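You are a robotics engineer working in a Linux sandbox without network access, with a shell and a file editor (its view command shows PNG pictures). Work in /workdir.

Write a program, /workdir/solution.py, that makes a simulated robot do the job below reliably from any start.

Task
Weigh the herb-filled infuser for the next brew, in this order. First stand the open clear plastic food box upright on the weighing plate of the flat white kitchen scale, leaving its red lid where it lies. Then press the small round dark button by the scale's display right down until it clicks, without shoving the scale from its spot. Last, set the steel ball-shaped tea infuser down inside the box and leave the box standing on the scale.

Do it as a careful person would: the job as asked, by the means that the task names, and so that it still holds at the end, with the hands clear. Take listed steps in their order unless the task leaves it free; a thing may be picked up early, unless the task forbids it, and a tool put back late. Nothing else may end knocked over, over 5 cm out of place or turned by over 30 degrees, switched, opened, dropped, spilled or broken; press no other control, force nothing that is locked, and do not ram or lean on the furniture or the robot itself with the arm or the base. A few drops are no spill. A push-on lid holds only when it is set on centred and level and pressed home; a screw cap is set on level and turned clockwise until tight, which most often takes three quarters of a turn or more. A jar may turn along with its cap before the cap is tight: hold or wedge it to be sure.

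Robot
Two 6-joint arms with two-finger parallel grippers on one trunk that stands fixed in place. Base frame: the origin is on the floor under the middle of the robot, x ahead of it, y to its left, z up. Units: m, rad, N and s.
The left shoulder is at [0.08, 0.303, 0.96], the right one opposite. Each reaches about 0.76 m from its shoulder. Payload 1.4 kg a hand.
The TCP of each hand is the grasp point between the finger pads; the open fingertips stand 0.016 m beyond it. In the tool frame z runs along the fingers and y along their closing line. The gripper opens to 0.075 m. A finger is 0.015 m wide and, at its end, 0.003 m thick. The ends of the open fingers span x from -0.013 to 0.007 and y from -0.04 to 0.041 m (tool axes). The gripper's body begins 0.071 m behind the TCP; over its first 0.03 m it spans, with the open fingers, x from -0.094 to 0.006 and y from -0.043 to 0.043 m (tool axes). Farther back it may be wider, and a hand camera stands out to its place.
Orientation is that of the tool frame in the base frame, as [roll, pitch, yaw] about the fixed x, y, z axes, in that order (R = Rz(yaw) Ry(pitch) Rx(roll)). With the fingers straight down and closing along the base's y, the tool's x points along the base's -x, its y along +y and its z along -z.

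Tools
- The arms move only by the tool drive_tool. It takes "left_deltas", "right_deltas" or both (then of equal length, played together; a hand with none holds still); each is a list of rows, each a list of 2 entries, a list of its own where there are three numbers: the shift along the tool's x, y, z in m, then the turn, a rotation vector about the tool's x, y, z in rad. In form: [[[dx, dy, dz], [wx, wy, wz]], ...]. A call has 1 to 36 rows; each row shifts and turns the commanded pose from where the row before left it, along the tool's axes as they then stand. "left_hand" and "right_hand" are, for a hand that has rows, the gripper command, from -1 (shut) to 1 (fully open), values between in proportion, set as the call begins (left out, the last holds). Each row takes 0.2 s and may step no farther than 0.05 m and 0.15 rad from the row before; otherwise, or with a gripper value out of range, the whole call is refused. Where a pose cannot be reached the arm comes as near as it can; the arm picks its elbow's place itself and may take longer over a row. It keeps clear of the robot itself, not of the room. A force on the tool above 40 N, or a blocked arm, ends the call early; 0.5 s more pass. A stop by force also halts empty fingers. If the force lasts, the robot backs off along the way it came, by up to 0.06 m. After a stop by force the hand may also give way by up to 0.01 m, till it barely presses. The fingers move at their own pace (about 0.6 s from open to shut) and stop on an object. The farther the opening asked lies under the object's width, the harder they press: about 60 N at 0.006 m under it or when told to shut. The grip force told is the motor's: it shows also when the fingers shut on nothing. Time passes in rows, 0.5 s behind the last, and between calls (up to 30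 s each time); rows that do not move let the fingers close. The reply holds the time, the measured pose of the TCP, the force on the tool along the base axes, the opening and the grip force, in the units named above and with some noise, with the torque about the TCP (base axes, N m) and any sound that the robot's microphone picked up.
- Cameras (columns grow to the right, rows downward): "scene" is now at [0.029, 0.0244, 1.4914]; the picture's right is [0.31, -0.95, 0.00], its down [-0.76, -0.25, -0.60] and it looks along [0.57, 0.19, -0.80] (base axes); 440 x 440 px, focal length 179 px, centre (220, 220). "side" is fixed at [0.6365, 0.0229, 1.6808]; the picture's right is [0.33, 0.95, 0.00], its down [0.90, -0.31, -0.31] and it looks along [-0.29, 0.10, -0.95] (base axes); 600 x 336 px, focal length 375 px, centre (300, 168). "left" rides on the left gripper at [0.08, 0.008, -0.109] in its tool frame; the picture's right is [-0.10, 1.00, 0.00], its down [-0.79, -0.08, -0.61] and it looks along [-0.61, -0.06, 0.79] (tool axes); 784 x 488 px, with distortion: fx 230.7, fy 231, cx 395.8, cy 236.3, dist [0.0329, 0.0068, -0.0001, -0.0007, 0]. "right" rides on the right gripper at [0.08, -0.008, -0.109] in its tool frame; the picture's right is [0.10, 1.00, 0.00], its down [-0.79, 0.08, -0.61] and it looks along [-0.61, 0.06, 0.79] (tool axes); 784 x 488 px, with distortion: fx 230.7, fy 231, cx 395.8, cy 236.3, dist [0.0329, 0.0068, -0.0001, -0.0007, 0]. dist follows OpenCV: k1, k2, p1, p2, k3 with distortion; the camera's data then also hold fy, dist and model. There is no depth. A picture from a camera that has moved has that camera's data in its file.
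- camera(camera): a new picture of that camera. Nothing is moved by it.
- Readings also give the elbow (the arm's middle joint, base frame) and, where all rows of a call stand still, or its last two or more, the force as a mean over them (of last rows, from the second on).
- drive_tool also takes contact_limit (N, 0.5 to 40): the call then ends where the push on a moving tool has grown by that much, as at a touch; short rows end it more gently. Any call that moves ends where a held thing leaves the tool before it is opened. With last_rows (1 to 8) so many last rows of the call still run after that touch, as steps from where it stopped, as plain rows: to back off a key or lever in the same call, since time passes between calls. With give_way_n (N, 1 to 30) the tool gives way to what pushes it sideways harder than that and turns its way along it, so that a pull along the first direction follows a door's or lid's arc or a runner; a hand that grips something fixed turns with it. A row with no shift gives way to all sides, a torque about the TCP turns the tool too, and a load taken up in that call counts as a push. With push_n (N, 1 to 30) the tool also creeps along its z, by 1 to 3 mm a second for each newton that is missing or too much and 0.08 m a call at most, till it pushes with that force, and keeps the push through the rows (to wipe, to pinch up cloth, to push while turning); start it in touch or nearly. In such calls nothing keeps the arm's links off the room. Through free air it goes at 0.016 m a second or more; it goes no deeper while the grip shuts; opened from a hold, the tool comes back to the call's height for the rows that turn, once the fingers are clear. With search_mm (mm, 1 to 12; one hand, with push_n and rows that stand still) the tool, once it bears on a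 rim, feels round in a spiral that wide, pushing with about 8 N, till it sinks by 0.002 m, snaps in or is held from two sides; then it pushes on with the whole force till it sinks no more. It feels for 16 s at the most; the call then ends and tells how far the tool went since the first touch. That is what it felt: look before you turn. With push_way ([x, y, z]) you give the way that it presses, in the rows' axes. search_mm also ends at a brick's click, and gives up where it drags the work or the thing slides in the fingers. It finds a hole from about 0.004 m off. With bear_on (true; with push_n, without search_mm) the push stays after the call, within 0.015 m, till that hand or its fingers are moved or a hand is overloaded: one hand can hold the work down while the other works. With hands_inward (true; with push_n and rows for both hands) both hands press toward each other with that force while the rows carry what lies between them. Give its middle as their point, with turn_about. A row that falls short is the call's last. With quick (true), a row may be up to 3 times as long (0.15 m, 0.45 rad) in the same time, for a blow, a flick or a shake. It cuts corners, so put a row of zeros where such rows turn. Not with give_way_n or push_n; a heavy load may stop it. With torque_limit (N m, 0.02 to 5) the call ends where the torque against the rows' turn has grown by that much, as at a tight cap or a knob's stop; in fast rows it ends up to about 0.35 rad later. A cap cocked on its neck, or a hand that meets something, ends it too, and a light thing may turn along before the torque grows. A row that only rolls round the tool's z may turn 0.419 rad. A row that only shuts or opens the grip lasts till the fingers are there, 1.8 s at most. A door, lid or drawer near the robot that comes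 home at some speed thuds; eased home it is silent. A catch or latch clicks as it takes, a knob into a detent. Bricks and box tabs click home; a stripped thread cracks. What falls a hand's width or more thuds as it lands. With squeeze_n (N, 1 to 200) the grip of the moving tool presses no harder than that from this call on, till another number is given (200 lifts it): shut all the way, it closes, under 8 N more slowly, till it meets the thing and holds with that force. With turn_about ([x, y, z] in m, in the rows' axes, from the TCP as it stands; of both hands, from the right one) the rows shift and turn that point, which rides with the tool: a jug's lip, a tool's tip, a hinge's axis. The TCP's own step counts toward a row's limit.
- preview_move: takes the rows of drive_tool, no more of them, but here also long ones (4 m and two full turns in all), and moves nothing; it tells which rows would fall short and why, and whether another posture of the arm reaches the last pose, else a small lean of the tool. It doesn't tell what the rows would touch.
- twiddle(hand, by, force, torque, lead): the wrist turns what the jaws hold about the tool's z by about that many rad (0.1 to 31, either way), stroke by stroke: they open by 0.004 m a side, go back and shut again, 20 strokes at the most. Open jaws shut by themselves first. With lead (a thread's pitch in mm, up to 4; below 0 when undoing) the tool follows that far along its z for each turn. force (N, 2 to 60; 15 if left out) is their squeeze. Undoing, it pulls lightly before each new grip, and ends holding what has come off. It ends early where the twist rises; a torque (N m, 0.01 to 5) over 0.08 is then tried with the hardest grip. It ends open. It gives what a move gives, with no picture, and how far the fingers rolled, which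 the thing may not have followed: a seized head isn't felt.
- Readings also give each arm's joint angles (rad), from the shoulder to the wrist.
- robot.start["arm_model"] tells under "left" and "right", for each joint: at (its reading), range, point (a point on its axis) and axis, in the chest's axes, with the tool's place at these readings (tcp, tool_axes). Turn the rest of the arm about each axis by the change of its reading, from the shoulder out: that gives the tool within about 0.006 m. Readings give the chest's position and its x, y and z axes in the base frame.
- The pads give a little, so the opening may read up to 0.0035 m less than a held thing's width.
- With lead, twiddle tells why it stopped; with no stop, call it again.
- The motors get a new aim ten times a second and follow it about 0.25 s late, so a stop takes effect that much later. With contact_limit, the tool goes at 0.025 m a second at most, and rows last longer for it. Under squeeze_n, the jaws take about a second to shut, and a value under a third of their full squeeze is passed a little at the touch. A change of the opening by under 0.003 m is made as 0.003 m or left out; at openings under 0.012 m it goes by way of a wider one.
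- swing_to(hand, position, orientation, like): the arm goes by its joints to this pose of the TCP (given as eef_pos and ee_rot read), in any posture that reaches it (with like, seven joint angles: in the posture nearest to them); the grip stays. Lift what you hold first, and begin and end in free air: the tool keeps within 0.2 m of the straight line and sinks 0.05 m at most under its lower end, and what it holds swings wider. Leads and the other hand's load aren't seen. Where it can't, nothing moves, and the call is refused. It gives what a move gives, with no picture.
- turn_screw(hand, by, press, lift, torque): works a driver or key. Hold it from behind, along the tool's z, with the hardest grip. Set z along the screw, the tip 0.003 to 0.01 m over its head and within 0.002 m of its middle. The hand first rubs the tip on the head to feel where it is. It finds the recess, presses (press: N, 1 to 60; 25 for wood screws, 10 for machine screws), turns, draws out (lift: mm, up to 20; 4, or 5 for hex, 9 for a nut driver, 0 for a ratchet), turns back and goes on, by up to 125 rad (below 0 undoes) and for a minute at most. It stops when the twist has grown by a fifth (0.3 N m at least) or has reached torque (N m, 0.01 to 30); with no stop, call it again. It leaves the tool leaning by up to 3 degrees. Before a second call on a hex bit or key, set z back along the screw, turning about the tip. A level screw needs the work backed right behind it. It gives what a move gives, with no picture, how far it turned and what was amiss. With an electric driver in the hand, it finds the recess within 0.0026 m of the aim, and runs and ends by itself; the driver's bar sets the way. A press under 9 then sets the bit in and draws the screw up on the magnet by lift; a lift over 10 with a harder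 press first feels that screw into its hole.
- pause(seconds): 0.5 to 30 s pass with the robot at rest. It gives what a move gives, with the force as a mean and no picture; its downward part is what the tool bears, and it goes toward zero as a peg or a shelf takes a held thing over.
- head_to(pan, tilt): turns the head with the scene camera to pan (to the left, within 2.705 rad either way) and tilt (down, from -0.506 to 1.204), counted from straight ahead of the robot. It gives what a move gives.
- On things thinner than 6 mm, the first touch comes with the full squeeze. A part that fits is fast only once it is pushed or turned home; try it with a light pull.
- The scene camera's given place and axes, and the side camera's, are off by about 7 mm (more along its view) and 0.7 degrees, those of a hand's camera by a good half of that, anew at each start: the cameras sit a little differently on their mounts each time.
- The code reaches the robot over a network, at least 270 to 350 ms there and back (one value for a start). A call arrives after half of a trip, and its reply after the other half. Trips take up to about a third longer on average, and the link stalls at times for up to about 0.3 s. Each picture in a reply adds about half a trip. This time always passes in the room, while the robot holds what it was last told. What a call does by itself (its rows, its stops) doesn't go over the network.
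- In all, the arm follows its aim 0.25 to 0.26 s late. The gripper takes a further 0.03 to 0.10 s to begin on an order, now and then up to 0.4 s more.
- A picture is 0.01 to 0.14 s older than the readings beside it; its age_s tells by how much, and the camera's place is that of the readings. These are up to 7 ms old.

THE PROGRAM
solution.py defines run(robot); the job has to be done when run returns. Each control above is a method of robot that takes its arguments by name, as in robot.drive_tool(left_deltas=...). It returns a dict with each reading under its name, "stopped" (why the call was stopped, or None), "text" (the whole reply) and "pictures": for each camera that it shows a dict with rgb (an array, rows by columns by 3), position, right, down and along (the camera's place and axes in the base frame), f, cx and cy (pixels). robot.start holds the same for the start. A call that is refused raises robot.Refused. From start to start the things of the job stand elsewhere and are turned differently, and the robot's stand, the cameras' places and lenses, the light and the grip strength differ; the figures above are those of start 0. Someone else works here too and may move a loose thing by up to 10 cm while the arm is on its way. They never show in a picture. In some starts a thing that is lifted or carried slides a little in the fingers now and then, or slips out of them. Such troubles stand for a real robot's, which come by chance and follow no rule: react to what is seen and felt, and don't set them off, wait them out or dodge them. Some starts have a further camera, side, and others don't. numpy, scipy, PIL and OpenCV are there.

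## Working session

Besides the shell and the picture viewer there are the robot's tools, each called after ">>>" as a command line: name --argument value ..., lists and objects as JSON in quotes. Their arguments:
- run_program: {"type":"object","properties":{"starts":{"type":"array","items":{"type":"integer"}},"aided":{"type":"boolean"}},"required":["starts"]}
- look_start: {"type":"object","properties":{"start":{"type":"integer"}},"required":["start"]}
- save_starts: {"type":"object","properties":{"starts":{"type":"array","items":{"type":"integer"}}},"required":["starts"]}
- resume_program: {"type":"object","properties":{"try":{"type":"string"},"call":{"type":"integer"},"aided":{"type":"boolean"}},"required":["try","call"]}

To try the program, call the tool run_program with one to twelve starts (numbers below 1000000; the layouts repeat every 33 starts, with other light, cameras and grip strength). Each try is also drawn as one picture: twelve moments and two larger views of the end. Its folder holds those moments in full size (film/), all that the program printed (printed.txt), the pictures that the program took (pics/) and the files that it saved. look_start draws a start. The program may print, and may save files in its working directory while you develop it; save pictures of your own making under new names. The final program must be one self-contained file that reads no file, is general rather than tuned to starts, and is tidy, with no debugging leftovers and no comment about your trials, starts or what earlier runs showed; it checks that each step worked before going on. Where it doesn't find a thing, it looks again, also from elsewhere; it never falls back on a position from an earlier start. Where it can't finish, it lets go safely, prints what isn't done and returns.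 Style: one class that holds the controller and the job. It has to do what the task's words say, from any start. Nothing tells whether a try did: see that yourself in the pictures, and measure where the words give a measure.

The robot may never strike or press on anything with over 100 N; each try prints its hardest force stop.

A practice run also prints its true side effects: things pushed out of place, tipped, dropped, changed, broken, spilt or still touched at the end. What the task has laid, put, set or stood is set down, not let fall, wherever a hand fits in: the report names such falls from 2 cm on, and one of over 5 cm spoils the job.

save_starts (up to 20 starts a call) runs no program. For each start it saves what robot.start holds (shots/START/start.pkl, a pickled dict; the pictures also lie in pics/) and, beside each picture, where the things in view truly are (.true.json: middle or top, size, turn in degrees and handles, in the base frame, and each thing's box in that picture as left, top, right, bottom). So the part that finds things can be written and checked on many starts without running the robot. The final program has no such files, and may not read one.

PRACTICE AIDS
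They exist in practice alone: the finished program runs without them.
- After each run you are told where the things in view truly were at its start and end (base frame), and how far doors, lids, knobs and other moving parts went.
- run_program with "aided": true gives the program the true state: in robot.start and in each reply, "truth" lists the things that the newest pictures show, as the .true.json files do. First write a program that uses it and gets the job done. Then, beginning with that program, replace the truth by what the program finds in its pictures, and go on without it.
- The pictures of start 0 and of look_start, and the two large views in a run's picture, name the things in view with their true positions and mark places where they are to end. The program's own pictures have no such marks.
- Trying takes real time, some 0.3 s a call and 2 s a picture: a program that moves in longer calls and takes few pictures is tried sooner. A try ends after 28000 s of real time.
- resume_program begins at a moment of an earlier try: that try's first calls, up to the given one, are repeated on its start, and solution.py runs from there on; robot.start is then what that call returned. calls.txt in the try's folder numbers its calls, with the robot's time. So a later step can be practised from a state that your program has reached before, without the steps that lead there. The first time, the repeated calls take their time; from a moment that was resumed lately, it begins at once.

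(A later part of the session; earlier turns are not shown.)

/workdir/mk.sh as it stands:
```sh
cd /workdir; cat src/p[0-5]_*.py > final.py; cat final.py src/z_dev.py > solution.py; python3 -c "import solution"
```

```bash
cd /workdir && sh mk.sh && wc -l final.py solution.py && cat src/p0_head.py src/p5_ctl.py
```

```text
  1424 final.py
  1503 solution.py
  2927 total
"""Weigh a tea infuser: box onto the scale, tare, infuser into the box.

The head camera's picture of the patterned cloth serves as a map.  Every
picture of a hand camera is matched against that map, which tells where the
hand truly is, and the things are found by fitting their outlines.  Lengths
are in m, angles in rad; a pose is a pair (position, 3 x 3 axes) and a spot is
(x, y, heading) on the counter.
"""
from types import SimpleNamespace

import cv2
import numpy as np
from scipy.optimize import least_squares, linprog
from scipy.spatial.transform import Rotation

UP = np.array([0.0, 0.0, 1.0])

# The counter, and the part of it that is mapped (far and near x, left and right y).
COUNTER = 0.702
MAP = (1.05, 0.21, 0.72, -0.72)
# White is about this much brighter than the cloth's strongest channel.
WHITE_TO_CLOTH = 1.5
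# Matching goes from coarse to fine: cell size, half patch and search in cells, tolerance.
MATCH_STAGES = ((0.006, 8, 8, 0.005), (0.003, 12, 5, 0.002), (0.003, 12, 3, 0.001))

# The things.  An outline is (half length, half width, corner radius).
SCALE_OUTLINE = (0.11, 0.085, 0.02)
SCALE_TOP = COUNTER + 0.018
PLATE = np.array([0.018, 0.0])
PLATE_HALF = np.array([0.070, 0.073])
PANEL = np.array([-0.086, -0.012])
PANEL_OUTLINE = (0.015, 0.056, 0.003)
BUTTON = np.array([-0.086, -0.0555])
BUTTON_RADIUS = 0.009
BUTTON_TOP = SCALE_TOP + 0.003
BOX_RIM = (0.081, 0.045, 0.025)
BOX_MOUTH = (0.075, 0.0395, 0.02)
BOX_WAIST = (0.076, 0.041, 0.02)
BOX_FOOT = (0.0725, 0.037, 0.022)
BOX_SOLE = (0.07, 0.035, 0.02)
BOX_HEIGHT = 0.061
BOX_FLOOR = 0.0045
BALL_RADIUS = 0.0225
BALL_HEIGHT = 0.037
LID_OUTLINE = (0.083, 0.048, 0.025)
LID_HEIGHT = 0.036

# The arm: links, the limits of all joints but the first, and the joints' stiffness (N m a rad).
SIDE = {'left': 1.0, 'right': -1.0}
BASE = np.array([0.06, 0.30, 0.96])
SHOULDER, UPPER_ARM, FOREARM, WRIST = 0.02, 0.264, 0.2523, 0.074
WRIST_TO_TCP = np.array([0.0438, 0.0, 0.1663])
PITCH_ZERO = 0.24
LOW = np.array([-1.53, -1.0, -1.53, -1.53, -2.05])
HIGH = np.array([2.05, 2.80, 1.53, 1.53, 2.05])
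STIFFNESS = np.array([80.0, 80.0, 80.0, 40.0, 40.0, 40.0])
# The joints read wrong by about this much, but so that the TCP is nearly right in mid workspace.
JOINT_DOUBT = np.array([0.015, 0.015, 0.02, 0.07, 0.04, 0.07])
WORK_MIDDLE = (0.45, 0.25, 0.80)

# The hand.  A finger's sections are (z, x of its slanted back, thickness).
FULL_OPENING = 0.075
FINGER_EDGE = 0.006
FINGER = np.array([[0.016, -0.005, 0.0025], [0.0, -0.0185, 0.0058], [-0.02, -0.032, 0.009],
                   [-0.043, -0.050, 0.019], [-0.055, -0.070, 0.024], [-0.066, -0.095, 0.026]])
FINGER_POINTS = 2 * 21 * 4
PALM = np.array([[-0.095, -0.043, -0.090], [0.006, 0.043, -0.062]])
NECK = np.array([[-0.075, -0.030, -0.140], [-0.014, 0.030, -0.090]])
CAMERA_STALK = np.array([[-0.014, -0.012, -0.122], [0.065, 0.012, -0.108]])
CAMERA_BODY = np.array([[0.065, -0.026, -0.135], [0.105, 0.026, -0.098]])

# Moving.  The soft arm hangs about SAG under its aim after a rise, its shoulder trails by
# up to PLAY either way, and it shakes when stretched out.
SAG = 0.012
PLAY = 0.012
LEAST_SPARE = 0.007
PARK = (0.24, 0.52, 0.99)
HEAD_TILT = 0.95
LOOKOUTS = (('left', (0.57, 0.28)), ('right', (0.53, -0.25)), ('left', (0.62, 0.0)), ('right', (0.62, 0.0)))

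# The job.  A grip has the opening to come and leave with, the squeeze, and the widths that mean a hold.
BOX_GRIP = SimpleNamespace(opening=0.04, squeeze=20, widths=(0.002, 0.013))
BOX_GRIP_DEPTH = 0.012
BOX_DRAFT = 0.06
BALL_GRIP = SimpleNamespace(opening=0.054, squeeze=25, widths=(0.031, 0.05))
BALL_IN_HAND = np.array([-0.001, 0.0, 0.007])
PRESS_POINT = np.array([0.004, 0.0, 0.016])
HANDOVER = 3.0
HOPELESS = 35.0
MOST_ROUNDS = 16
MOST_TROUBLES = 8


# ---------------------------------------------------------------- the robot at work

def finger_command(hand, opening):
    return {f'{hand}_hand': float(2 * opening / FULL_OPENING - 1)}


def steps_to(start, end, step):
    """Poses in even steps from one, which is left out, straight to another."""
    rotation = spin_of(start[1].T @ end[1])
    count = int(max(apart(start, end) / step, np.linalg.norm(rotation) / min(5 * step, 0.14))) + 1
    return [(start[0] + part * (end[0] - start[0]), start[1] @ spin(part * rotation))
            for part in np.linspace(0, 1, count + 1)[1:]]


def rows_through(poses):
    """The rows of drive_tool that lead from each pose to the next."""
    moves = [joined(inverse(pose), following) for pose, following in zip(poses, poses[1:])]
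    return [[shift.tolist(), spin_of(rotation).tolist()] for shift, rotation in moves]


class Weighing:
    """Drives the two arms through the job.  Each round clears the view, takes stock of the
    counter and does the first step that is still missing; a step that goes wrong raises
    RuntimeError, and the next round goes on from whatever is then seen."""

    def __init__(self, robot):
        self.robot = robot
        # Per arm: its pose as read and as commanded (aim), how far the shoulder trails its aim (play), the
        # camera's pose on the tool (mount), how far off it sees the fingertips (tips), and the calibration.
        self.arms = {hand: SimpleNamespace(hand=hand, read=None, aim=None, play=0.0, opening=None, squeeze=None,
                                           mount=None, tips=None, sightings=[],
                                           bias=np.zeros(6), shift=np.zeros(3), twist=np.eye(3))
                     for hand in SIDE}
        self.take_in(robot.start)
        for arm in self.arms.values():
            arm.aim = arm.read
        self.scene = SimpleNamespace(cloth=None, scale=None, box=None, ball=None, lid=None, filled=False)
        self.entries = ball_entry_table()
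        self.load = self.box_left_at = None
        self.missed = {}
        self.calibrated = self.tared = self.ball_left_in_box = False

    # ------------------------------------------------------------ moving

    def take_in(self, reply):
        for hand, arm in self.arms.items():
            if f'{hand}_eef_pos' in reply:
                axes = Rotation.from_euler('xyz', reply[f'{hand}_ee_rot']).as_matrix()
                arm.read = np.array(reply[f'{hand}_eef_pos'], float), axes
                arm.opening, arm.squeeze = reply[f'{hand}_gripper_width'], reply[f'{hand}_finger_force']
        return reply

    @staticmethod
    def pose(arm):
        """Where the TCP truly is."""
        return true_pose(arm, joints_for(arm.hand, *arm.read)[0])

    def steer(self, arm, aims, step, opening=None):
        """Takes the commanded pose straight from aim to aim, by at most step a row.  With a
        load it goes in short calls, and feels after each whether the load still sits."""
        fingers = {} if opening is None else finger_command(arm.hand, opening)
        poses = [arm.aim]
        for aim in aims:
            poses += steps_to(poses[-1], pose_for(arm.hand, joints_for(arm.hand, *aim, LEAST_SPARE)[0]), step)
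        most = 36 if self.load is None else 7
        for first in range(0, len(poses) - 1, most):
            part = poses[first:first + most + 1]
            reply = self.take_in(self.robot.drive_tool(**{f'{arm.hand}_deltas': rows_through(part)}, **fingers))
            for change in np.diff([joints_for(arm.hand, *pose)[0][1] for pose in part]):
                arm.play = np.clip(arm.play + change, -PLAY, PLAY)
            arm.aim = arm.read if reply['stopped'] else part[-1]
            if self.load is not None:
                self.check_hold()
            if reply['stopped']:
                raise RuntimeError(f"the {arm.hand} arm {reply['stopped']}")
        return reply

    def drive(self, arm, poses, step, opening=None):
        """Moves the hand through true poses."""
        self.steer(arm, [pose_for(arm.hand, joint_readings(arm, *pose)[0]) for pose in poses], step, opening)

    def nudge(self, arm, way, step=0.012):
        return self.steer(arm, [(arm.aim[0] + way, arm.aim[1])], step)

    def press(self, arm, force):
        """Pushes harder straight down.  Each joint takes its share, so that the tip doesn't skid."""
        joints = joints_for(arm.hand, *arm.aim)[0]
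        levers = np.array([arm.aim[0][2] - pose_for(arm.hand, joints + change)[0][2] for change in 1e-3 * np.eye(6)])
        return self.steer(arm, [pose_for(arm.hand, joints + force * levers / 1e-3 / STIFFNESS)], 0.006)

    def set_fingers(self, arm, opening, **options):
        still = {f'{arm.hand}_deltas': [[[0.0] * 3, [0.0] * 3]]}
        self.take_in(self.robot.drive_tool(**still, **finger_command(arm.hand, opening), **options))

    def settle(self, arm, pose):
        """Moves on until the soft joints have really brought the hand there.  A shoulder that
        has to turn back is also given its play."""
        for _ in range(3):
            miss = pose[0] - self.pose(arm)[0]
            if np.linalg.norm(miss) > 0.0025:
                joints = joints_for(arm.hand, arm.aim[0] + 0.85 * miss, arm.aim[1], LEAST_SPARE)[0]
                change = joints[1] - joints_for(arm.hand, *arm.aim)[0][1]
                joints[1] += (np.sign(change) * PLAY - arm.play) * min(abs(change) / 0.005, 1)
                self.steer(arm, [pose_for(arm.hand, joints)], 0.012)

    def reach(self, arm, pose):
        self.drive(arm, [pose], 0.012)
        self.settle(arm, pose)

    def rise(self, arm, height):
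        """Goes straight up until the hand is really that high."""
        for _ in range(3):
            short = height - self.pose(arm)[0][2]
            if short > 0.004:
                self.nudge(arm, (short + max(arm.read[0][2] - arm.aim[0][2] + SAG, 0)) * UP)

    def follow(self, arm, way, points, things, clearance, step, opening=None):
        """Takes the hand along a way, or as far above it as its points need to pass over the
        things.  It stays low until the first of them comes."""
        position, axes = way
        lowest = clear_heights(position, axes, points, things, clearance)
        climb = np.argmax(lowest > max(lowest[0], position[0, 2]) + 0.01)
        for leg in [slice(0, climb), slice(climb - 1, None)] if climb > 2 else [slice(None)]:
            level = lowest[leg].max()
            self.rise(arm, level)
            above = np.maximum(position[leg], [-np.inf, -np.inf, level + SAG / 3])
            self.drive(arm, list(zip(above, axes[leg]))[1:], step, opening)

    def travel(self, arm, pose, opening):
        """Takes the empty hand a long way, by the joints."""
        ends = joints_for(arm.hand, *arm.read)[0], joint_readings(arm, *pose)[0]
        poses = [true_pose(arm, joints) for joints in np.linspace(*ends, int(np.abs(ends[1] - ends[0]).max() / 0.1) + 2)]
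        way = [np.array(part) for part in zip(*poses)]
        self.follow(arm, way, hand_points(FULL_OPENING), obstacles(self.scene), 0.035, 0.045, opening)

    def park(self, arm):
        """Takes the hand out of the way and out of the head camera's view."""
        park = np.array(PARK) * [1, SIDE[arm.hand], 1], pointing(0.5 * SIDE[arm.hand], 0.0)
        if apart(arm.read, park) > 0.04:
            self.rise(arm, SCALE_TOP + BOX_HEIGHT + 0.04)
            self.travel(arm, true_pose(arm, joints_for(arm.hand, *park)[0]), FULL_OPENING)
            arm.aim = arm.read

    # ------------------------------------------------------------ looking

    def picture(self, camera):
        return view_of(self.robot.camera(camera=camera)['pictures'][camera])

    def look(self, arm):
        """A picture from the hand.  Where it shows enough cloth, it also calibrates the arm."""
        view = self.picture(arm.hand)
        if arm.mount is None:
            arm.mount = joined(inverse(arm.read), (view.position, view.axes))
        arm.read = joined((view.position, view.axes), inverse(arm.mount))
        if arm.tips is None and arm.opening > FULL_OPENING - 0.002:
            arm.tips = find_fingertips(seen_from(view, arm.mount), arm.opening)
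        mount = arm.mount if arm.tips is None else (arm.mount[0] - arm.tips, arm.mount[1])
        fingers = [finger_points(arm.opening, side, FINGER[k:k + 2]) for side in (1, -1) for k in range(len(FINGER) - 1)]
        for part, border in [(part, 7) for part in fingers] + [(block(PALM, 5), 12), (block(NECK, 3), 12)]:
            hide(seen_from(view, mount), part, border)
        joints = joints_for(arm.hand, *arm.read)[0]
        if arm.sightings:
            anchor(arm, *min(arm.sightings, key=lambda sighting: np.linalg.norm((sighting[0] - joints)[:4])))
        view = seen_from(view, joined(self.pose(arm), mount))
        camera = locate_camera(view, self.scene.cloth, (0.006, 0.025) if arm.sightings else (0.015, 0.08))
        view.loose = 0.4 if camera is None else 0.15
        if camera is not None:
            calibrate(arm, joints, joined(camera, inverse(mount)))
        elif arm.sightings and self.scene.scale is not None:
            camera = locate_by_scale(view, self.scene.scale)
        if camera is None:
            return view
        anchor(arm, joints, joined(camera, inverse(mount)))
        return seen_from(view, camera)

    def look_out(self, arm, place):
        """A picture from high over the near side of a place."""
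        base = BASE[:2] * [1, SIDE[arm.hand]]
        distance = np.linalg.norm(place - base)
        position = np.append(base + (place - base) * min(distance - 0.1, 0.55) / distance, COUNTER + 0.16)
        self.travel(arm, (position, pointing(bearing(arm.hand, position), 0.45)), FULL_OPENING)
        view = self.look(arm)
        self.park(arm)
        return view

    def find_missing(self, view):
        """Adds to the scene what it lacks and the view shows; tells whether it is then complete."""
        scene = self.scene
        if scene.scale is None:
            scene.scale = find_scale(view)
        if scene.scale is None:
            return False
        if scene.box is None:
            scene.box = find_box(view, scene.scale, self.box_left_at)
        if scene.ball is None:
            scene.ball = find_ball(view, scene.scale, scene.box)
        return scene.box is not None and scene.ball is not None

    def survey(self):
        """Takes stock of the counter with the head camera, and with the hands' where that isn't enough."""
        if self.scene.cloth is None:
            self.take_in(self.robot.head_to(pan=0.0, tilt=HEAD_TILT))
        view = self.picture('scene')
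        self.scene = scene = SimpleNamespace(cloth={cell: cloth_pattern(view, cell) for cell in (0.006, 0.003)},
                                             scale=None, box=None, ball=None, lid=find_lid(view), filled=False)
        for hand, place in LOOKOUTS:
            if self.find_missing(view):
                break
            view = self.look_out(self.arms[hand], np.array(place))
        if self.find_missing(view):
            scene.filled = self.ball_left_in_box = bool(outside(BOX_RIM, spot_of(scene.box), scene.ball[0]) < 0)
            scene.ball = None if scene.filled else scene.ball

    def home_in(self, arm, name, thing, refind, pose_at, height):
        """Steers the hand by its camera to that height over its pose at a thing, and returns that
        pose.  A thing that the hand misses has been moved, unless the head has since seen it there again."""
        surveyed = thing
        for count in range(4):
            found = refind(self.look(arm), thing)
            if not arm.sightings:
                raise RuntimeError(f'the {arm.hand} hand cannot tell where it is')
            if found is not None:
                thing = found
            elif count and not (name in self.missed and apart(self.missed[name], surveyed) < 0.01):
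                self.missed[name] = surveyed
                raise RuntimeError(f'the {name} is not where it was seen')
            goal = pose_at(thing)
            if count and apart(self.pose(arm), raised(goal, height)) < 0.008:
                break
            self.reach(arm, raised(goal, height))
        return goal

    # ------------------------------------------------------------ handling

    def go_down(self, arm, pose):
        """Goes straight down to a pose, in two stages so as to stay over it."""
        self.reach(arm, raised(pose, 0.025))
        self.settle(arm, pose)
        if apart(self.pose(arm), pose) > 0.012:
            raise RuntimeError(f'something is in the way of the {arm.hand} hand')

    def holds(self):
        low, high = self.load.grip.widths
        return low < self.load.arm.opening < high

    def take(self, arm, name, pose, grip, points):
        """Goes down and grips a thing, whose points are given in the tool's axes."""
        self.go_down(arm, pose)
        before = arm.opening
        self.set_fingers(arm, 0.0, squeeze_n=grip.squeeze)
        self.load = SimpleNamespace(arm=arm, name=name, home=pose, grip=grip, width=arm.opening, slid=False,
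                                    points=np.vstack([points, hand_points(arm.opening)]))
        if not self.holds():
            self.load = None
            self.set_fingers(arm, before)
            raise RuntimeError(f'the grip missed the {name}')

    def check_hold(self):
        """Notices a load that is gone or has slid.  One that has slid hangs lower, and is
        to be put down on the spot if nothing tall stands there."""
        load, arm = self.load, self.load.arm
        if not self.holds():
            self.load = None
            raise RuntimeError(f'the {load.name} slipped out')
        load.width = min(load.width, arm.opening)
        if not load.slid and (arm.opening > load.width + 0.0015 or arm.squeeze < 5):
            load.slid = True
            position, axes = self.pose(arm)
            rest = clear_heights(position[None], axes[None], load.points, obstacles(self.scene, load.name), 0.0)[0]
            if rest < load.home[0][2] + 0.028:
                load.home = np.append(position[:2], rest), axes
            else:
                load.points = load.points - 0.055 * UP @ axes
            load.home = raised(load.home, 0.015)
            raise RuntimeError(f'the {load.name} slid in the fingers')

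    def carry(self, pose):
        """Carries the load to straight over a pose."""
        arm, things = self.load.arm, obstacles(self.scene, self.load.name)
        self.follow(arm, carry_way(arm.hand, self.pose(arm), pose), self.load.points, things, 0.026, 0.03)

    def let_go(self):
        arm, opening = self.load.arm, self.load.grip.opening
        for _ in range(3):
            self.set_fingers(arm, opening)
            if arm.opening > opening - 0.004:
                break
        self.load = None

    def set_down(self, pose):
        """Lowers the load until it rests with a light push, and lets go."""
        self.reach(self.load.arm, raised(pose, 0.004))
        self.nudge(self.load.arm, -0.010 * UP, 0.005)
        self.let_go()

    def withdraw(self):
        """Puts back whatever is still held and parks both hands."""
        if self.load is not None:
            self.carry(self.load.home)
            self.set_down(self.load.home)
        for arm in sorted(self.arms.values(), key=lambda arm: -SIDE[arm.hand] * arm.read[0][1]):
            self.park(arm)

    # ------------------------------------------------------------ the steps

    def calibrate_arms(self):
        """Learns each arm's errors, folded and stretched out, so that plans keep within its true reach."""
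        for arm in self.arms.values():
            self.look(arm)
            self.look_out(arm, self.scene.scale[:2])
        self.calibrated = True

    def move_box(self):
        scene = self.scene
        plan = plan_box_move(self.arms, scene, self.entries)
        if plan.cost > HOPELESS:
            raise RuntimeError('the box cannot be brought to the plate')
        arm, leaning = self.arms[plan.hand], float(lean_of(scene.box) > 0.03)
        self.tared = self.tared and self.ball_left_in_box
        self.travel(arm, raised(joined(scene.box, plan.grip), 0.09), BOX_GRIP.opening)
        pick = self.home_in(arm, 'box', scene.box,
                            lambda view, box: refind_box(view, scene.scale, box, max(view.loose, leaning)),
                            lambda box: joined(box, plan.grip), 0.05)
        self.take(arm, 'box', pick, BOX_GRIP, placed(loop(BOX_RIM), *inverse(plan.grip)))
        end = joined(plan.goal, plan.grip)
        self.carry(end)
        if on_plate(plan.goal, scene.scale):
            scale = upright(scene.scale, SCALE_TOP)
            at_scale = joined(inverse(scale), end)
            end = self.home_in(arm, 'scale', scale, lambda view, top: refind_scale(view, top, view.loose),
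                               lambda top: joined(top, at_scale), 0.025)
        self.set_down(end)
        self.box_left_at = joined(end, inverse(plan.grip))

    def tare(self):
        scene = self.scene
        button = upright(on_scale(scene.scale, BUTTON), BUTTON_TOP)
        plan = min((plan_reach(arm, button[0], PRESS_POINT, 0.0, obstacles(scene, 'scale'), 0.15)
                    for arm in self.arms.values()), key=lambda plan: plan.cost)
        if plan.cost > HOPELESS:
            raise RuntimeError('the button cannot be reached')
        arm, at_button = self.arms[plan.hand], joined(inverse(button), plan.pose)
        self.travel(arm, raised(plan.pose, 0.08), 0.0)
        touch = self.home_in(arm, 'button', button, refind_button, lambda top: joined(top, at_button), 0.025)
        self.settle(arm, raised(touch, 0.008))
        for count in range(12):
            aside = (touch[0] - self.pose(arm)[0]) * [1, 1, 0]
            reply = self.nudge(arm, 0.4 * aside - 0.003 * UP) if count < 5 else self.press(arm, 1.2)
            if 'click' in reply['text']:
                self.press(arm, 4.0)
                self.tared = True
                return
        raise RuntimeError('the button did not click')

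    def move_ball(self):
        scene = self.scene
        if scene.ball is None:
            raise RuntimeError('the infuser is nowhere to be seen')
        plan = plan_ball_move(self.arms, scene, self.entries)
        if plan.cost > HOPELESS:
            raise RuntimeError('the infuser cannot be brought to the box')
        arm, grip = self.arms[plan.hand], joined(inverse(scene.ball), plan.pick)
        self.travel(arm, raised(plan.pick, 0.09), FULL_OPENING)
        pick = self.home_in(arm, 'infuser', scene.ball, lambda view, ball: find_ball(view, scene.scale, scene.box, ball),
                            lambda ball: joined(ball, grip), 0.05)
        self.take(arm, 'infuser', pick, BALL_GRIP, BALL_IN_HAND + BALL_RADIUS * np.vstack([np.eye(3), -np.eye(3)]))
        self.carry(plan.end)
        if plan.entries is None:
            self.set_down(plan.end)
            return
        entry = self.home_in(arm, 'box', scene.box, lambda view, box: refind_box(view, scene.scale, box, view.loose),
                             lambda box: plan_ball_entry(arm, plan.entries, box).pose, 0.07)
        self.go_down(arm, entry)
        self.let_go()
        self.ball_left_in_box = True

    def undone(self):
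        """The steps that are not done, as (words, method), in their order."""
        scene = self.scene
        placed_well = scene.box is not None and on_plate(scene.box, scene.scale)
        steps = [('stand the box on the weighing plate', self.move_box, placed_well),
                 ('press the button', self.tare, self.tared),
                 ('set the infuser in the box', self.move_ball, scene.filled)]
        return [(words, method) for words, method, done in steps if not done]

    def work(self):
        troubles = 0
        for count in range(MOST_ROUNDS + 1):
            try:
                self.withdraw()
                self.survey()
                if not self.undone() or count == MOST_ROUNDS or troubles >= MOST_TROUBLES:
                    break
                if self.scene.box is None:
                    raise RuntimeError('the scale or the box is nowhere to be seen')
                (self.undone()[0][1] if self.calibrated else self.calibrate_arms)()
            except (RuntimeError, self.robot.Refused) as trouble:
                print(f'Trouble: {trouble}.')
                troubles += 1
        if self.load is not None:
            self.let_go()
        for words, _ in self.undone():
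            print(f'Not done: {words}.')


def run(robot):
    Weighing(robot).work()
```

```bash
cd /workdir && cat src/z_dev.py && ls && ls runs | tail -20
```

```text
import pickle as _pickle, traceback as _tb, time as _time
np.set_printoptions(precision=4, suppress=True, linewidth=220)
_LOG = []; _TR = []; _EV = []; _W = [None]; _P = [None]
def note(*a): _TR.append(' '.join(map(str, a)))
def _mm(p): return None if p is None else (np.asarray(p) * 1000).round().astype(int).tolist()
def _sp(p): return None if p is None else '%s y%.0f l%.1f' % (_mm(p[0]), np.degrees(spot_of(p)[2]), np.degrees(lean_of(p)))
def _tl(p): return '%s t%.0f' % (_mm(p[0]), np.degrees(np.arccos(-p[1][2, 2])))
def _strip(o):
    o = dict(o)
    o['pictures'] = {c: {k: v for k, v in p.items() if k != 'rgb'} for c, p in o.get('pictures', {}).items()}
    return o
class _Proxy:
    def __init__(s, r): s._r = r; s.start = r.start; s.Refused = r.Refused; s.n = 0; s.t = 0
    def __getattr__(s, name):
        f = getattr(s._r, name)
        def g(**k):
            s.n += 1
            try: o = f(**k)
            except s._r.Refused as e:
                note(s.n, 'REFUSED', name, e); _LOG.append((name, k, str(e))); raise
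            _LOG.append((name, k, _strip(o))); s.t = o.get('clock', s.t)
            line = '%d %s' % (s.n, name if name != 'camera' else 'camera ' + k['camera'])
            for h in ('left', 'right'):
                if h + '_deltas' in k:
                    d = np.array(k[h + '_deltas']); a = _W[0].arms[h]
                    rd = np.array(o[h + '_eef_pos']), Rotation.from_euler('xyz', o[h + '_ee_rot']).as_matrix()
                    q, sp = joints_for(h, *rd)
                    line = '%d %s t=%.0f n%d d%.0f %s p=%s sp%.0f F=%s w=%.1f/%.0f' % (s.n, h[0], o['clock'], len(d), 1000 * np.linalg.norm(d[:, 0], axis=1).sum(), {a: round(b, 2) for a, b in k.items() if 'deltas' not in a} or '', _tl(true_pose(a, q)), sp * 1000, np.round(o[h + '_ft_force']).astype(int).tolist(), 1000 * o[h + '_gripper_width'], o[h + '_finger_force'])
            extra = [l for l in o['text'].split('\n') if not l.startswith(('clock', 'left', 'right', 'chest', 'head', 'truth', 'taken'))] if name != 'camera' else []
            note(line, *[l[:90] for l in extra])
            if name == 'camera' and o.get('truth'):
                note('   T', *['%s %s %s %s;' % (t['name'].split()[-1], _mm(t.get('centre')), t.get('yaw', t.get('now')), t.get('tilt', '')) for t in o['truth'] if t['name'].split()[-1] in ('box', 'infuser', 'scale')])
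            return o
        return g
def _wrap(name, show):
    f = globals()[name]
    def g(*a, **k):
        r = f(*a, **k); t = show(r, *a)
        if t: note('   #', t)
        return r
    globals()[name] = g
_FITS = []
_wrap('fit_thing', lambda r, *a: _FITS.append('s%.2f m%.2f' % (r.seen, r.match)))
def _fits():
    t = ' '.join(_FITS[-3:]); _FITS.clear(); return t
def _miss(n, r):
    if r is None: _EV.append('miss-%s@%d' % (n, _P[0].n))
    return '%s %s %s' % (n, _sp(r), _fits())
_wrap('refind_box', lambda r, *a: _miss('box', r))
_wrap('find_box', lambda r, *a: _miss('BOX', r))
_wrap('find_ball', lambda r, *a: _miss('ball', r))
_wrap('refind_button', lambda r, *a: _miss('button', r))
_wrap('refind_scale', lambda r, *a: _miss('scale', r))
_wrap('find_fingertips', lambda r, *a: 'tips %s' % _mm(r))
_wrap('locate_camera', lambda r, v, *a: (_EV.append('unloc@%d' % _P[0].n) or 'not located') if r is None else 'located %s %s' % (_mm(r[0] - v.position), np.degrees(spin_of(r[1] @ v.axes.T)).round(1)))
_wrap('calibrate', lambda r, a, *b: 'bias %s shift %s' % (np.degrees(a.bias).round(1), _mm(a.shift)) if len(a.sightings) <= 2 else None)
def _pb(r, *a):
    if r.cost > 99: return 'no plan'
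    _EV.append('BOX-%s c%.0f%s%s' % (r.hand[0], r.cost, ' short' * bool(abs(r.grip[0][0]) > .06), ' stage' * bool(r.goal[0][2] < .71))); return 'PLAN box %s c%.1f grip %s goal %s' % (r.hand, r.cost, _tl(r.grip), _sp(r.goal))
_wrap('plan_box_move', _pb)
def _pl(r, *a):
    _EV.append('BALL-%s c%.0f%s' % (r.hand[0], r.cost, ' stage' * (r.entries is None))); return 'PLAN ball %s c%.1f pick %s end %s' % (r.hand, r.cost, _tl(r.pick), _tl(r.end))
_wrap('plan_ball_move', _pl)
_home = Weighing.home_in
def _hm(self, arm, name, *a):
    r = _home(self, arm, name, *a); note('   # goal', name, _tl(r)); return r
Weighing.home_in = _hm
_print = print
def print(*a): note('!!', *a); _EV.append('@%d %s' % (_P[0].n, a[0].replace('Trouble: ', '!').split('; the commanded')[0]))
def run(robot):
    t = _time.process_time(); _P[0] = _Proxy(robot)
    try:
        _W[0] = Weighing(_P[0]); _W[0].work()
    except Exception: _print(_tb.format_exc())
    _print('calls %d t %.0f cpu %.0f |' % (_P[0].n, _P[0].t, _time.process_time() - t), ', '.join(_EV))
    open('trace.txt', 'w').write('\n'.join(_TR) + '\n')
    _pickle.dump((_strip(robot.start), _LOG), open('log.pkl', 'wb'))
base.py
core.py
dv.py
exp0.py
final.py
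gf.py
grid.py
jf.py
jf2.py
jf3.py
jf4.py
lib.py
mk.sh
mont.py
pics
pk.py
reg.py
rl.py
rp.py
runs
shots
solution.py
src
src_v1
start0
summ.py
t1.py
t2.py
t3.py
t4.py
t5.py
t6.py
t7.py
t_ball0.py
t_box.py
t_cal.py
t_coarse.py
t_collect.py
t_find.py
t_fing.py
t_fing2.py
t_model.py
t_model2.py
t_model3.py
t_plan.py
t_plan2.py
t_plan3.py
t_servo.py
t_servo2.py
t_shape.py
t_shape2.py
t_shape3.py
t_shape4.py
t_sil.py
t_v.py
v
012_start4
012_start5
012_start7
012_start8
013_start6
014_start105
014_start19
014_start34
014_start36
014_start39
014_start42
014_start44
014_start45
014_start48
014_start49
014_start6
014_start72
015_start105
016_start42
017_start105
```

```bash
cd /workdir && cat src/p1_geo.py src/p2_vis.py
```

```text
# ---------------------------------------------------------------- geometry

def turn(axis, angle):
    """Rotation matrices about 'x', 'y' or 'z' for an array of angles."""
    angle = np.asarray(angle, float)
    i, j = {'x': (1, 2), 'y': (2, 0), 'z': (0, 1)}[axis]
    matrix = np.zeros(angle.shape + (3, 3)) + np.eye(3)
    matrix[..., i, i] = matrix[..., j, j] = np.cos(angle)
    matrix[..., j, i] = np.sin(angle)
    matrix[..., i, j] = -np.sin(angle)
    return matrix


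def spin(vector):
    return Rotation.from_rotvec(vector).as_matrix()


def spin_of(matrix):
    return Rotation.from_matrix(matrix).as_rotvec()


def wrap(angle, period=2 * np.pi):
    return (angle + period / 2) % period - period / 2


def damped(miss):
    """Residuals under which outliers count for little."""
    return np.sign(miss) * np.sqrt(np.log1p(miss ** 2))


def pointing(heading, tilt, roll=0.0):
    """Tool axes with the fingers down, leant by tilt so that they point toward heading."""
    return turn('z', heading) @ turn('y', np.pi - np.asarray(tilt)) @ turn('z', roll)


def upright(spot, height):
    """The pose of a thing that stands at a spot."""
    return np.array([spot[0], spot[1], height]), turn('z', spot[2])


def spot_of(pose):
    return np.array([*pose[0][:2], np.arctan2(pose[1][1, 0], pose[1][0, 0])])


def apart(pose, other):
    return np.linalg.norm(pose[0] - other[0])


def lean_of(pose):
    return np.arccos(np.clip(pose[1][2, 2], -1, 1))


def placed(points, position, axes):
    """Points of a body in the base frame, at one pose or many."""
    return points @ np.swapaxes(axes, -1, -2) + position[..., None, :]


def joined(outer, inner):
    """A pose, or many, given in the frame of an outer one."""
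    return outer[0] + inner[0] @ outer[1].T, outer[1] @ inner[1]


def inverse(pose):
    return -pose[0] @ pose[1], pose[1].T


def raised(pose, height):
    return pose[0] + height * UP, pose[1]


def stand(points, spot, height):
    """Points of a thing that stands at a spot, in the base frame."""
    return points @ turn('z', spot[2]).T + [spot[0], spot[1], height]


def relative_to(spot, height, points):
    return (points - [spot[0], spot[1], height]) @ turn('z', spot[2])


def ring(outline, height, steps=6):
    """Points round a rounded rectangle."""
    length, width, radius = outline
    angle = np.concatenate([np.linspace(k, k + 1, steps) for k in range(4)]) * np.pi / 2
    x = np.repeat([1, -1, -1, 1], steps) * (length - radius) + radius * np.cos(angle)
    y = np.repeat([1, 1, -1, -1], steps) * (width - radius) + radius * np.sin(angle)
    return np.stack([x, y, np.full_like(x, height)], -1)


def loop(outline):
    """Points round a rounded rectangle, along its straight sides too."""
    corners = ring(outline, 0.0)
    return np.linspace(corners, np.roll(corners, -1, 0), 12, endpoint=False, axis=1).reshape(-1, 3)


def beyond(outline, x, y):
    """Signed distance of points from a rounded rectangle, positive outside."""
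    length, width, radius = outline
    a, b = np.abs(x) - length + radius, np.abs(y) - width + radius
    return np.hypot(np.maximum(a, 0), np.maximum(b, 0)) + np.minimum(np.maximum(a, b), 0) - radius


def outside(outline, spot, points):
    """Signed distance, seen from above, of points from an outline that lies at a spot."""
    x, y, _ = np.moveaxis(relative_to(spot, 0.0, points), -1, 0)
    return beyond(outline, x, y)


def block(bounds, steps=2):
    """A lattice of points that fills a block."""
    return np.stack(np.meshgrid(*np.linspace(*bounds, steps).T), -1).reshape(-1, 3)


def finger_points(opening, side, sections=FINGER):
    """The four corners of each section of a finger, in tool axes."""
    return np.array([[x, side * (opening / 2 + y), z] for z, back, thickness in sections
                     for x in (FINGER_EDGE, back) for y in (0.0, thickness)])


def hand_points(opening):
    """Points on the fingers, the palm and the camera, in tool axes."""
    z = np.linspace(FINGER[0, 0], FINGER[-1, 0], 21)
    sections = np.stack([z] + [np.interp(-z, -FINGER[:, 0], FINGER[:, k]) for k in (1, 2)], -1)
    return np.vstack([finger_points(opening, 1, sections), finger_points(opening, -1, sections),
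                      block(PALM, 4), block(CAMERA_STALK, 3), block(CAMERA_BODY, 3)])


def gap_to_box(points):
    """Distance of points, in the box's own frame, from its wall and rim."""
    x, y, z = np.moveaxis(points, -1, 0)
    taper = np.clip(1 - z / BOX_HEIGHT, 0, 1)
    inner = [mouth + taper * (foot - 0.002 - mouth) for mouth, foot in zip(BOX_MOUTH, BOX_FOOT)]
    sideways = np.maximum(-beyond(inner, x, y), beyond(BOX_RIM, x, y))
    above = z - BOX_HEIGHT
    return np.hypot(np.maximum(sideways, 0), np.maximum(above, 0)) + np.minimum(np.maximum(sideways, above), 0)


def bearing(hand, position):
    """The heading from an arm's base to a place."""
    return np.arctan2(position[1] - BASE[1] * SIDE[hand], position[0] - BASE[0])


def joints_for(hand, position, axes, least_spare=0.0):
    """Joint angles for TCP poses, and how much of the arm's length is left over.  Where
    that is under the least, the angles are those of a pose that falls short."""
    wrist = position - axes @ WRIST_TO_TCP - BASE * [1, SIDE[hand], 1]
    yaw = np.arctan2(wrist[..., 1], wrist[..., 0])
    local = turn('z', -yaw) @ axes
    link = np.arctan2(local[..., 0, 2], local[..., 2, 2]) % (2 * np.pi)
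    out = np.hypot(wrist[..., 0], wrist[..., 1]) - SHOULDER - WRIST * np.sin(link)
    up = wrist[..., 2] - WRIST * np.cos(link)
    spare = UPPER_ARM + FOREARM - np.hypot(out, up)
    span = UPPER_ARM + FOREARM - np.maximum(spare, least_spare)
    bend = np.arccos(np.clip((span ** 2 - UPPER_ARM ** 2 - FOREARM ** 2) / (2 * UPPER_ARM * FOREARM), -1, 1))
    shoulder = np.arctan2(out, up) - np.arctan2(FOREARM * np.sin(bend), UPPER_ARM + FOREARM * np.cos(bend))
    joints = np.stack([yaw, shoulder, bend, link - shoulder - bend - PITCH_ZERO,
                       -np.arcsin(np.clip(local[..., 1, 2], -1, 1)),
                       np.arctan2(local[..., 1, 0], local[..., 1, 1])], -1)
    return joints, spare


def pose_for(hand, joints):
    """The TCP's pose at these joint angles."""
    yaw, shoulder, bend, pitch, swing, roll = joints
    angles = np.cumsum([shoulder, bend, pitch + PITCH_ZERO])
    links = np.array([UPPER_ARM, FOREARM, WRIST])
    wrist = turn('z', yaw) @ [SHOULDER + links @ np.sin(angles), 0, links @ np.cos(angles)]
    axes = turn('z', yaw) @ turn('y', angles[2]) @ turn('x', swing) @ turn('z', roll)
    return BASE * [1, SIDE[hand], 1] + wrist + axes @ WRIST_TO_TCP, axes


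def true_pose(arm, joints):
    """Where an arm's TCP truly is at these joint readings."""
    position, axes = pose_for(arm.hand, joints + arm.bias)
    return position + arm.shift, axes @ arm.twist


def joint_readings(arm, position, axes):
    """The joint readings at which an arm's TCP is truly at these poses, and its spare length."""
    joints, spare = joints_for(arm.hand, position - arm.shift, axes @ arm.twist.T)
    return joints - arm.bias, spare


def reach_margin(arm, position, axes):
    """How far poses lie within the arm's range; 0.1 rad at a joint counts as 0.015 m."""
    joints, spare = joint_readings(arm, position, axes)
    play = np.minimum(joints[..., 1:] - LOW, HIGH - joints[..., 1:]).min(-1)
    return np.minimum(spare, 0.15 * play)


def anchor(arm, joints, pose):
    """Makes the arm's model meet this true pose exactly at these joint readings."""
    position, axes = pose_for(arm.hand, joints + arm.bias)
    arm.shift, arm.twist = pose[0] - position, axes.T @ pose[1]


def calibrate(arm, joints, pose):
    """Takes in that the TCP was truly at this pose at these joint readings, and fits the
    joints' offsets to all such sightings."""
    arm.sightings = [old for old in arm.sightings if np.abs(old[0] - joints).max() > 0.1] + [(joints, pose)]
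    middle = np.array(WORK_MIDDLE) * [1, SIDE[arm.hand], 1]
    at_middle = joints_for(arm.hand, middle, pointing(0.0, 0.0))[0]

    def misses(value):
        bias, shift = value[:6], value[6:]
        rows = [bias / JOINT_DOUBT, (pose_for(arm.hand, at_middle + bias)[0] + shift - middle) / 0.012]
        for reading, (position, axes) in arm.sightings:
            place, turned = pose_for(arm.hand, reading + bias)
            rows += [(place + shift - position) / 0.002, spin_of(turned @ axes.T) / 0.008]
        return np.concatenate(rows)

    arm.bias = least_squares(misses, np.zeros(9), x_scale=0.01).x[:6]


# ---------------------------------------------------------------- pictures

def view_of(picture):
    """A picture with its camera.  The cloth's colours all lack one channel, so the
    weakest channel (pale) shows white, steel and clear plastic against it."""
    rgb = picture['rgb'].astype(np.float32)
    axes = np.array([picture['right'], picture['down'], picture['along']], float).T
    return SimpleNamespace(
        rgb=rgb, pale=rgb.min(2), free=np.ones(rgb.shape[:2], np.float32),
        position=np.array(picture['position'], float), axes=spin(spin_of(axes)),
        focal=np.array([picture['f'], picture.get('fy', picture['f'])], float),
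        centre=np.array([picture['cx'], picture['cy']], float),
        lens=np.array(picture.get('dist', np.zeros(5)), float))


def seen_from(view, camera):
    """The same picture, with its camera at another pose."""
    return SimpleNamespace(**{**vars(view), 'position': camera[0], 'axes': camera[1]})


def project(view, points):
    """Pixels of points in the base frame."""
    local = (points - view.position) @ view.axes
    depth = np.maximum(local[..., 2], 1e-3)
    x, y = local[..., 0] / depth, local[..., 1] / depth
    k1, k2, p1, p2, k3 = view.lens
    r2 = np.minimum(x * x + y * y, 9.0)
    gain = 1 + r2 * (k1 + r2 * (k2 + r2 * k3))
    return np.stack([x * gain + 2 * p1 * x * y + p2 * (r2 + 2 * x * x),
                     y * gain + 2 * p2 * x * y + p1 * (r2 + 2 * y * y)], -1) * view.focal + view.centre


def pixels_per_metre(view, points):
    return view.focal[0] / np.linalg.norm(points - view.position, axis=-1)


def sample(image, pixels):
    pixels = np.clip(pixels, -1e4, 1e4).astype(np.float32)
    return cv2.remap(image, pixels[..., 0], pixels[..., 1], cv2.INTER_LINEAR)


def hide(view, points, border):
    """Marks what a convex body covers, and a border of pixels round it, as not seen."""
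    hull = cv2.convexHull(np.clip(project(view, points), -4000, 4000).round().astype(np.int32))
    cv2.fillConvexPoly(view.free, hull, 0.0)
    cv2.polylines(view.free, [hull], True, 0.0, 2 * border + 1)


def covered(view, outline, spot, height, border=0.0):
    """The mask of the pixels that show a level outline, grown by a border."""
    points = stand(loop(np.add(outline, border)), spot, height)
    polygon = np.clip(project(view, points), -4000, 4000).round().astype(np.int32)
    return cv2.fillPoly(np.zeros(view.free.shape, np.uint8), [polygon], 1) > 0


def map_points(cell, height, area=MAP):
    """The middles of a grid's cells on a level plane: far side up, left side left."""
    x = area[0] - cell * (np.arange(round((area[0] - area[1]) / cell)) + 0.5)
    y = area[2] - cell * (np.arange(round((area[2] - area[3]) / cell)) + 0.5)
    return np.stack(np.meshgrid(x, y, [height], indexing='ij'), -1)[:, :, 0]


def from_above(view, image, cell, height, area=MAP):
    """An image as it would look from straight above, if all lay at that height."""
    fine = sample(image, project(view, map_points(cell / 2, height, area)))
    return cv2.resize(fine, None, fx=0.5, fy=0.5, interpolation=cv2.INTER_AREA)


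def pixel_size(view, points):
    """The length on a level plane that one pixel covers at these points."""
    ray = points - view.position
    return (ray ** 2).sum(-1) / np.maximum(-ray[..., 2], 1e-3) / view.focal[0]


def cloth_pattern(view, cell):
    """The cloth's colour pattern from above, and the mask of where it is seen."""
    red, green, blue = np.moveaxis(view.rgb, 2, 0)
    hues = np.dstack([red - green, (red + green) / 2 - blue])
    vivid = cv2.GaussianBlur(np.linalg.norm(hues, axis=2) / (view.rgb.mean(2) + 20), (0, 0), 1.5) > 0.17
    top = from_above(view, np.dstack([hues, vivid * view.free]), cell, COUNTER)
    sharp = pixel_size(view, map_points(cell, COUNTER)) < max(0.009, 2 * cell)
    mask = ((top[..., 2] > 0.99) & sharp).astype(np.float32)

    def smooth(sigma):
        return (cv2.GaussianBlur(top[..., :2] * mask[..., None], (0, 0), sigma)
                / (cv2.GaussianBlur(mask, (0, 0), sigma)[..., None] + 1e-4))

    return (smooth(0.9) - smooth(8)) * mask[..., None], mask


def match_patches(seen, known, cell, half, search):
    """Rows of (x, y) where a patch of cloth is seen and (x, y) where the map has it."""
    filled = [cv2.blur(mask, (2 * half + 1,) * 2) for _, mask in (seen, known)]
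    edge, step = half + search, round(0.03 / cell)
    pairs = []
    for i in range(edge, filled[0].shape[0] - edge, step):
        for j in range(edge, filled[0].shape[1] - edge, step):
            if filled[0][i, j] < 0.65 or filled[1][i, j] < 0.5:
                continue
            score = cv2.matchTemplate(known[0][i - edge:i + edge + 1, j - edge:j + edge + 1],
                                      seen[0][i - half:i + half + 1, j - half:j + half + 1], cv2.TM_CCORR_NORMED)
            p, q = np.unravel_index(score.argmax(), score.shape)
            if score[p, q] < 0.5 or not (0 < p < 2 * search and 0 < q < 2 * search):
                continue
            w = score[p - 1:p + 2, q - 1:q + 2]
            mixed = (w[2, 2] + w[0, 0] - w[0, 2] - w[2, 0]) / 4
            curve = np.array([[w[2, 1] + w[0, 1] - 2 * w[1, 1], mixed], [mixed, w[1, 2] + w[1, 0] - 2 * w[1, 1]]])
            if np.linalg.det(curve) > 1e-9:
                peak = -np.linalg.solve(curve, [(w[2, 1] - w[0, 1]) / 2, (w[1, 2] - w[1, 0]) / 2])
                if np.abs(peak).max() < 1:
                    pairs.append([i, j, i + p - search + peak[0], j + q - search + peak[1]])
    return np.array([MAP[0], MAP[2]] * 2) - cell * (np.reshape(pairs, (-1, 4)) + 0.5)


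def locate_camera(view, cloth, spread):
    """The camera pose at which the cloth in a picture fits the map, given the doubt of the
    view's own place and turn; None if too few patches agree."""
    position, axes, spread = view.position, view.axes, np.repeat(spread, 3)
    change, agree = np.zeros(6), 0
    for cell, half, search, tolerance in MATCH_STAGES:
        pairs = match_patches(cloth_pattern(view, cell), cloth[cell], cell, half, search)
        if len(pairs) < 8:
            continue
        seen = np.c_[pairs[:, :2], np.full(len(pairs), COUNTER)]
        weight = 1 / np.hypot(1, pixel_size(view, seen) / 0.004)[:, None]
        rays = (seen - view.position) @ view.axes

        def misses(change):
            origin, way = position + change[:3], rays @ (spin(change[3:]) @ axes).T
            hit = origin + way * (COUNTER - origin[2]) / np.minimum(way[:, 2:], -1e-3)
            return (hit[:, :2] - pairs[:, 2:]) * weight

        for width in (3 * tolerance, tolerance):
            change = least_squares(lambda c: np.append(damped(misses(c) / width), c / spread),
                                   change, x_scale=spread, max_nfev=40).x
        view = seen_from(view, (position + change[:3], spin(change[3:]) @ axes))
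        agree = int((np.linalg.norm(misses(change), axis=1) < 0.002).sum())
    return (view.position, view.axes) if agree >= 25 else None


def outline_samples(view, bodies):
    """Even samples round the silhouette of convex bodies: the weights that mix each
    from the bodies' points, its pixel, and the outward normal there."""
    points = np.vstack(bodies)
    local = (points - view.position) @ view.axes
    if local[:, 2].min() < 0.005:
        return np.zeros((0, len(points))), np.zeros((0, 2)), np.zeros((0, 2))

    def flatten(local):
        return (local[:, :2] / local[:, 2:] * view.focal).astype(np.float32)

    flat = flatten(local)
    hulls = [part[cv2.convexHull(flat[part], clockwise=False, returnPoints=False).ravel()]
             for part in np.split(np.arange(len(points)), np.cumsum([len(part) for part in bodies])[:-1])]
    unit = np.eye(len(points))
    samples = []
    for hull in hulls:
        closed = np.append(hull, hull[0])
        along = np.append(0, np.cumsum(np.linalg.norm(np.diff(flat[closed], axis=0), axis=1)))
        count = int(np.clip(along[-1] / 2, 24, 240))
        index = np.interp((np.arange(count) + 0.5) * along[-1] / count, along, np.arange(len(closed)))
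        part = (index % 1)[:, None]
        mix = unit[closed[index.astype(int)]] * (1 - part) + unit[closed[index.astype(int) + 1]] * part
        pixels = project(view, mix @ points)
        tangent = np.roll(pixels, -1, 0) - np.roll(pixels, 1, 0)
        normals = tangent[:, ::-1] * [1, -1] / (np.linalg.norm(tangent, axis=1, keepdims=True) + 1e-9)
        outer = [all(cv2.pointPolygonTest(flat[other], place, False) < 0 for other in hulls if other is not hull)
                 for place in flatten(mix @ local).tolist()]
        samples.append((mix[outer], pixels[outer], normals[outer]))
    return [np.vstack(parts) for parts in zip(*samples)]


def find_edges(view, image, pixels, normals, reach, ceiling):
    """Along each normal, the offset and height of the best outward step down in the image,
    and whether that place is in sight, against a background darker than the ceiling."""
    offsets = np.arange(-np.ceil(reach) - 3, np.ceil(reach) + 3.1, 0.5)
    line = pixels[:, None] + offsets[:, None] * normals[:, None]
    level = cv2.GaussianBlur(sample(image, line), (7, 1), 1.2)
    free = sample(view.free, line) > 0.99
    middle = free.shape[1] // 2
    seen = free[:, middle - 4:middle + 5].all(1) & (level[:, middle + 4:].min(1) < ceiling)
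    step = (level[:, :-6] - level[:, 6:]) * (free[:, :-6] & free[:, 6:])
    offsets = offsets[3:-3]
    peak = (step[:, 1:-1] >= step[:, :-2]) & (step[:, 1:-1] >= step[:, 2:])
    merit = peak * np.sqrt(np.maximum(step[:, 1:-1], 0)) * np.exp(-0.5 * (offsets[1:-1] / reach) ** 2)
    best, rows = merit.argmax(1) + 1, np.arange(len(pixels))
    a, b, c = step[rows, best - 1], step[rows, best], step[rows, best + 1]
    fraction = np.clip((c - a) / np.maximum(2 * b - a - c, 1e-6) / 2, -0.5, 0.5)
    return offsets[best] + 0.5 * fraction, b * (merit.max(1) > 0), seen


def fit_outline(view, image, bodies, pose, spread, reach, least_step, ceiling=np.inf, wanted=None):
    """Fits the pose of convex bodies that are brighter than what lies round them.  The spread
    gives the doubt of their place and turn (0: known), the reach that of their edges in pixels.
    The result tells what share of the outline is in sight (seen) and what share of that lies
    on an edge (match).  With wanted, only the outline near the points that it marks is used."""
    basis = np.diag(spread)[:, np.array(spread) > 0]
    value = np.zeros(basis.shape[1])
    points = np.vstack(bodies)
    fit = SimpleNamespace(pose=pose, seen=0.0, match=0.0)

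    def moved(value):
        change = basis @ value
        return pose[0] + change[:3], spin(change[3:]) @ pose[1]

    for reach in np.append(np.geomspace(max(reach, 2.5), 2.0, 4 if reach > 6 else 2), 2.0):
        samples = outline_samples(view, [placed(part, *fit.pose) for part in bodies])
        mix, pixels, normals = samples if wanted is None else (part[samples[0] @ wanted > 0.3] for part in samples)
        if len(pixels) == 0:
            return SimpleNamespace(pose=pose, seen=0.0, match=0.0)
        offset, step, seen = find_edges(view, image, pixels, normals, reach, ceiling)
        good = seen & (step > least_step)
        if good.sum() < 6:
            return SimpleNamespace(pose=pose, seen=seen.mean(), match=0.0)
        on_outline = mix[good] @ points
        goal, normals = (pixels + offset[:, None] * normals)[good], normals[good]
        tolerance = np.maximum(0.7, 0.0006 * pixels_per_metre(view, placed(on_outline, *fit.pose)))

        def misses(value):
            return ((project(view, placed(on_outline, *moved(value))) - goal) * normals).sum(1)

        value = least_squares(lambda v: np.append(damped(misses(v) / np.maximum(tolerance, reach / 3)), v),
                              value, max_nfev=25).x
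        match = (np.abs(misses(value)) < 2.1 * tolerance).sum() / seen.sum()
        fit = SimpleNamespace(pose=moved(value), seen=seen.mean(), match=match)
    return fit
```

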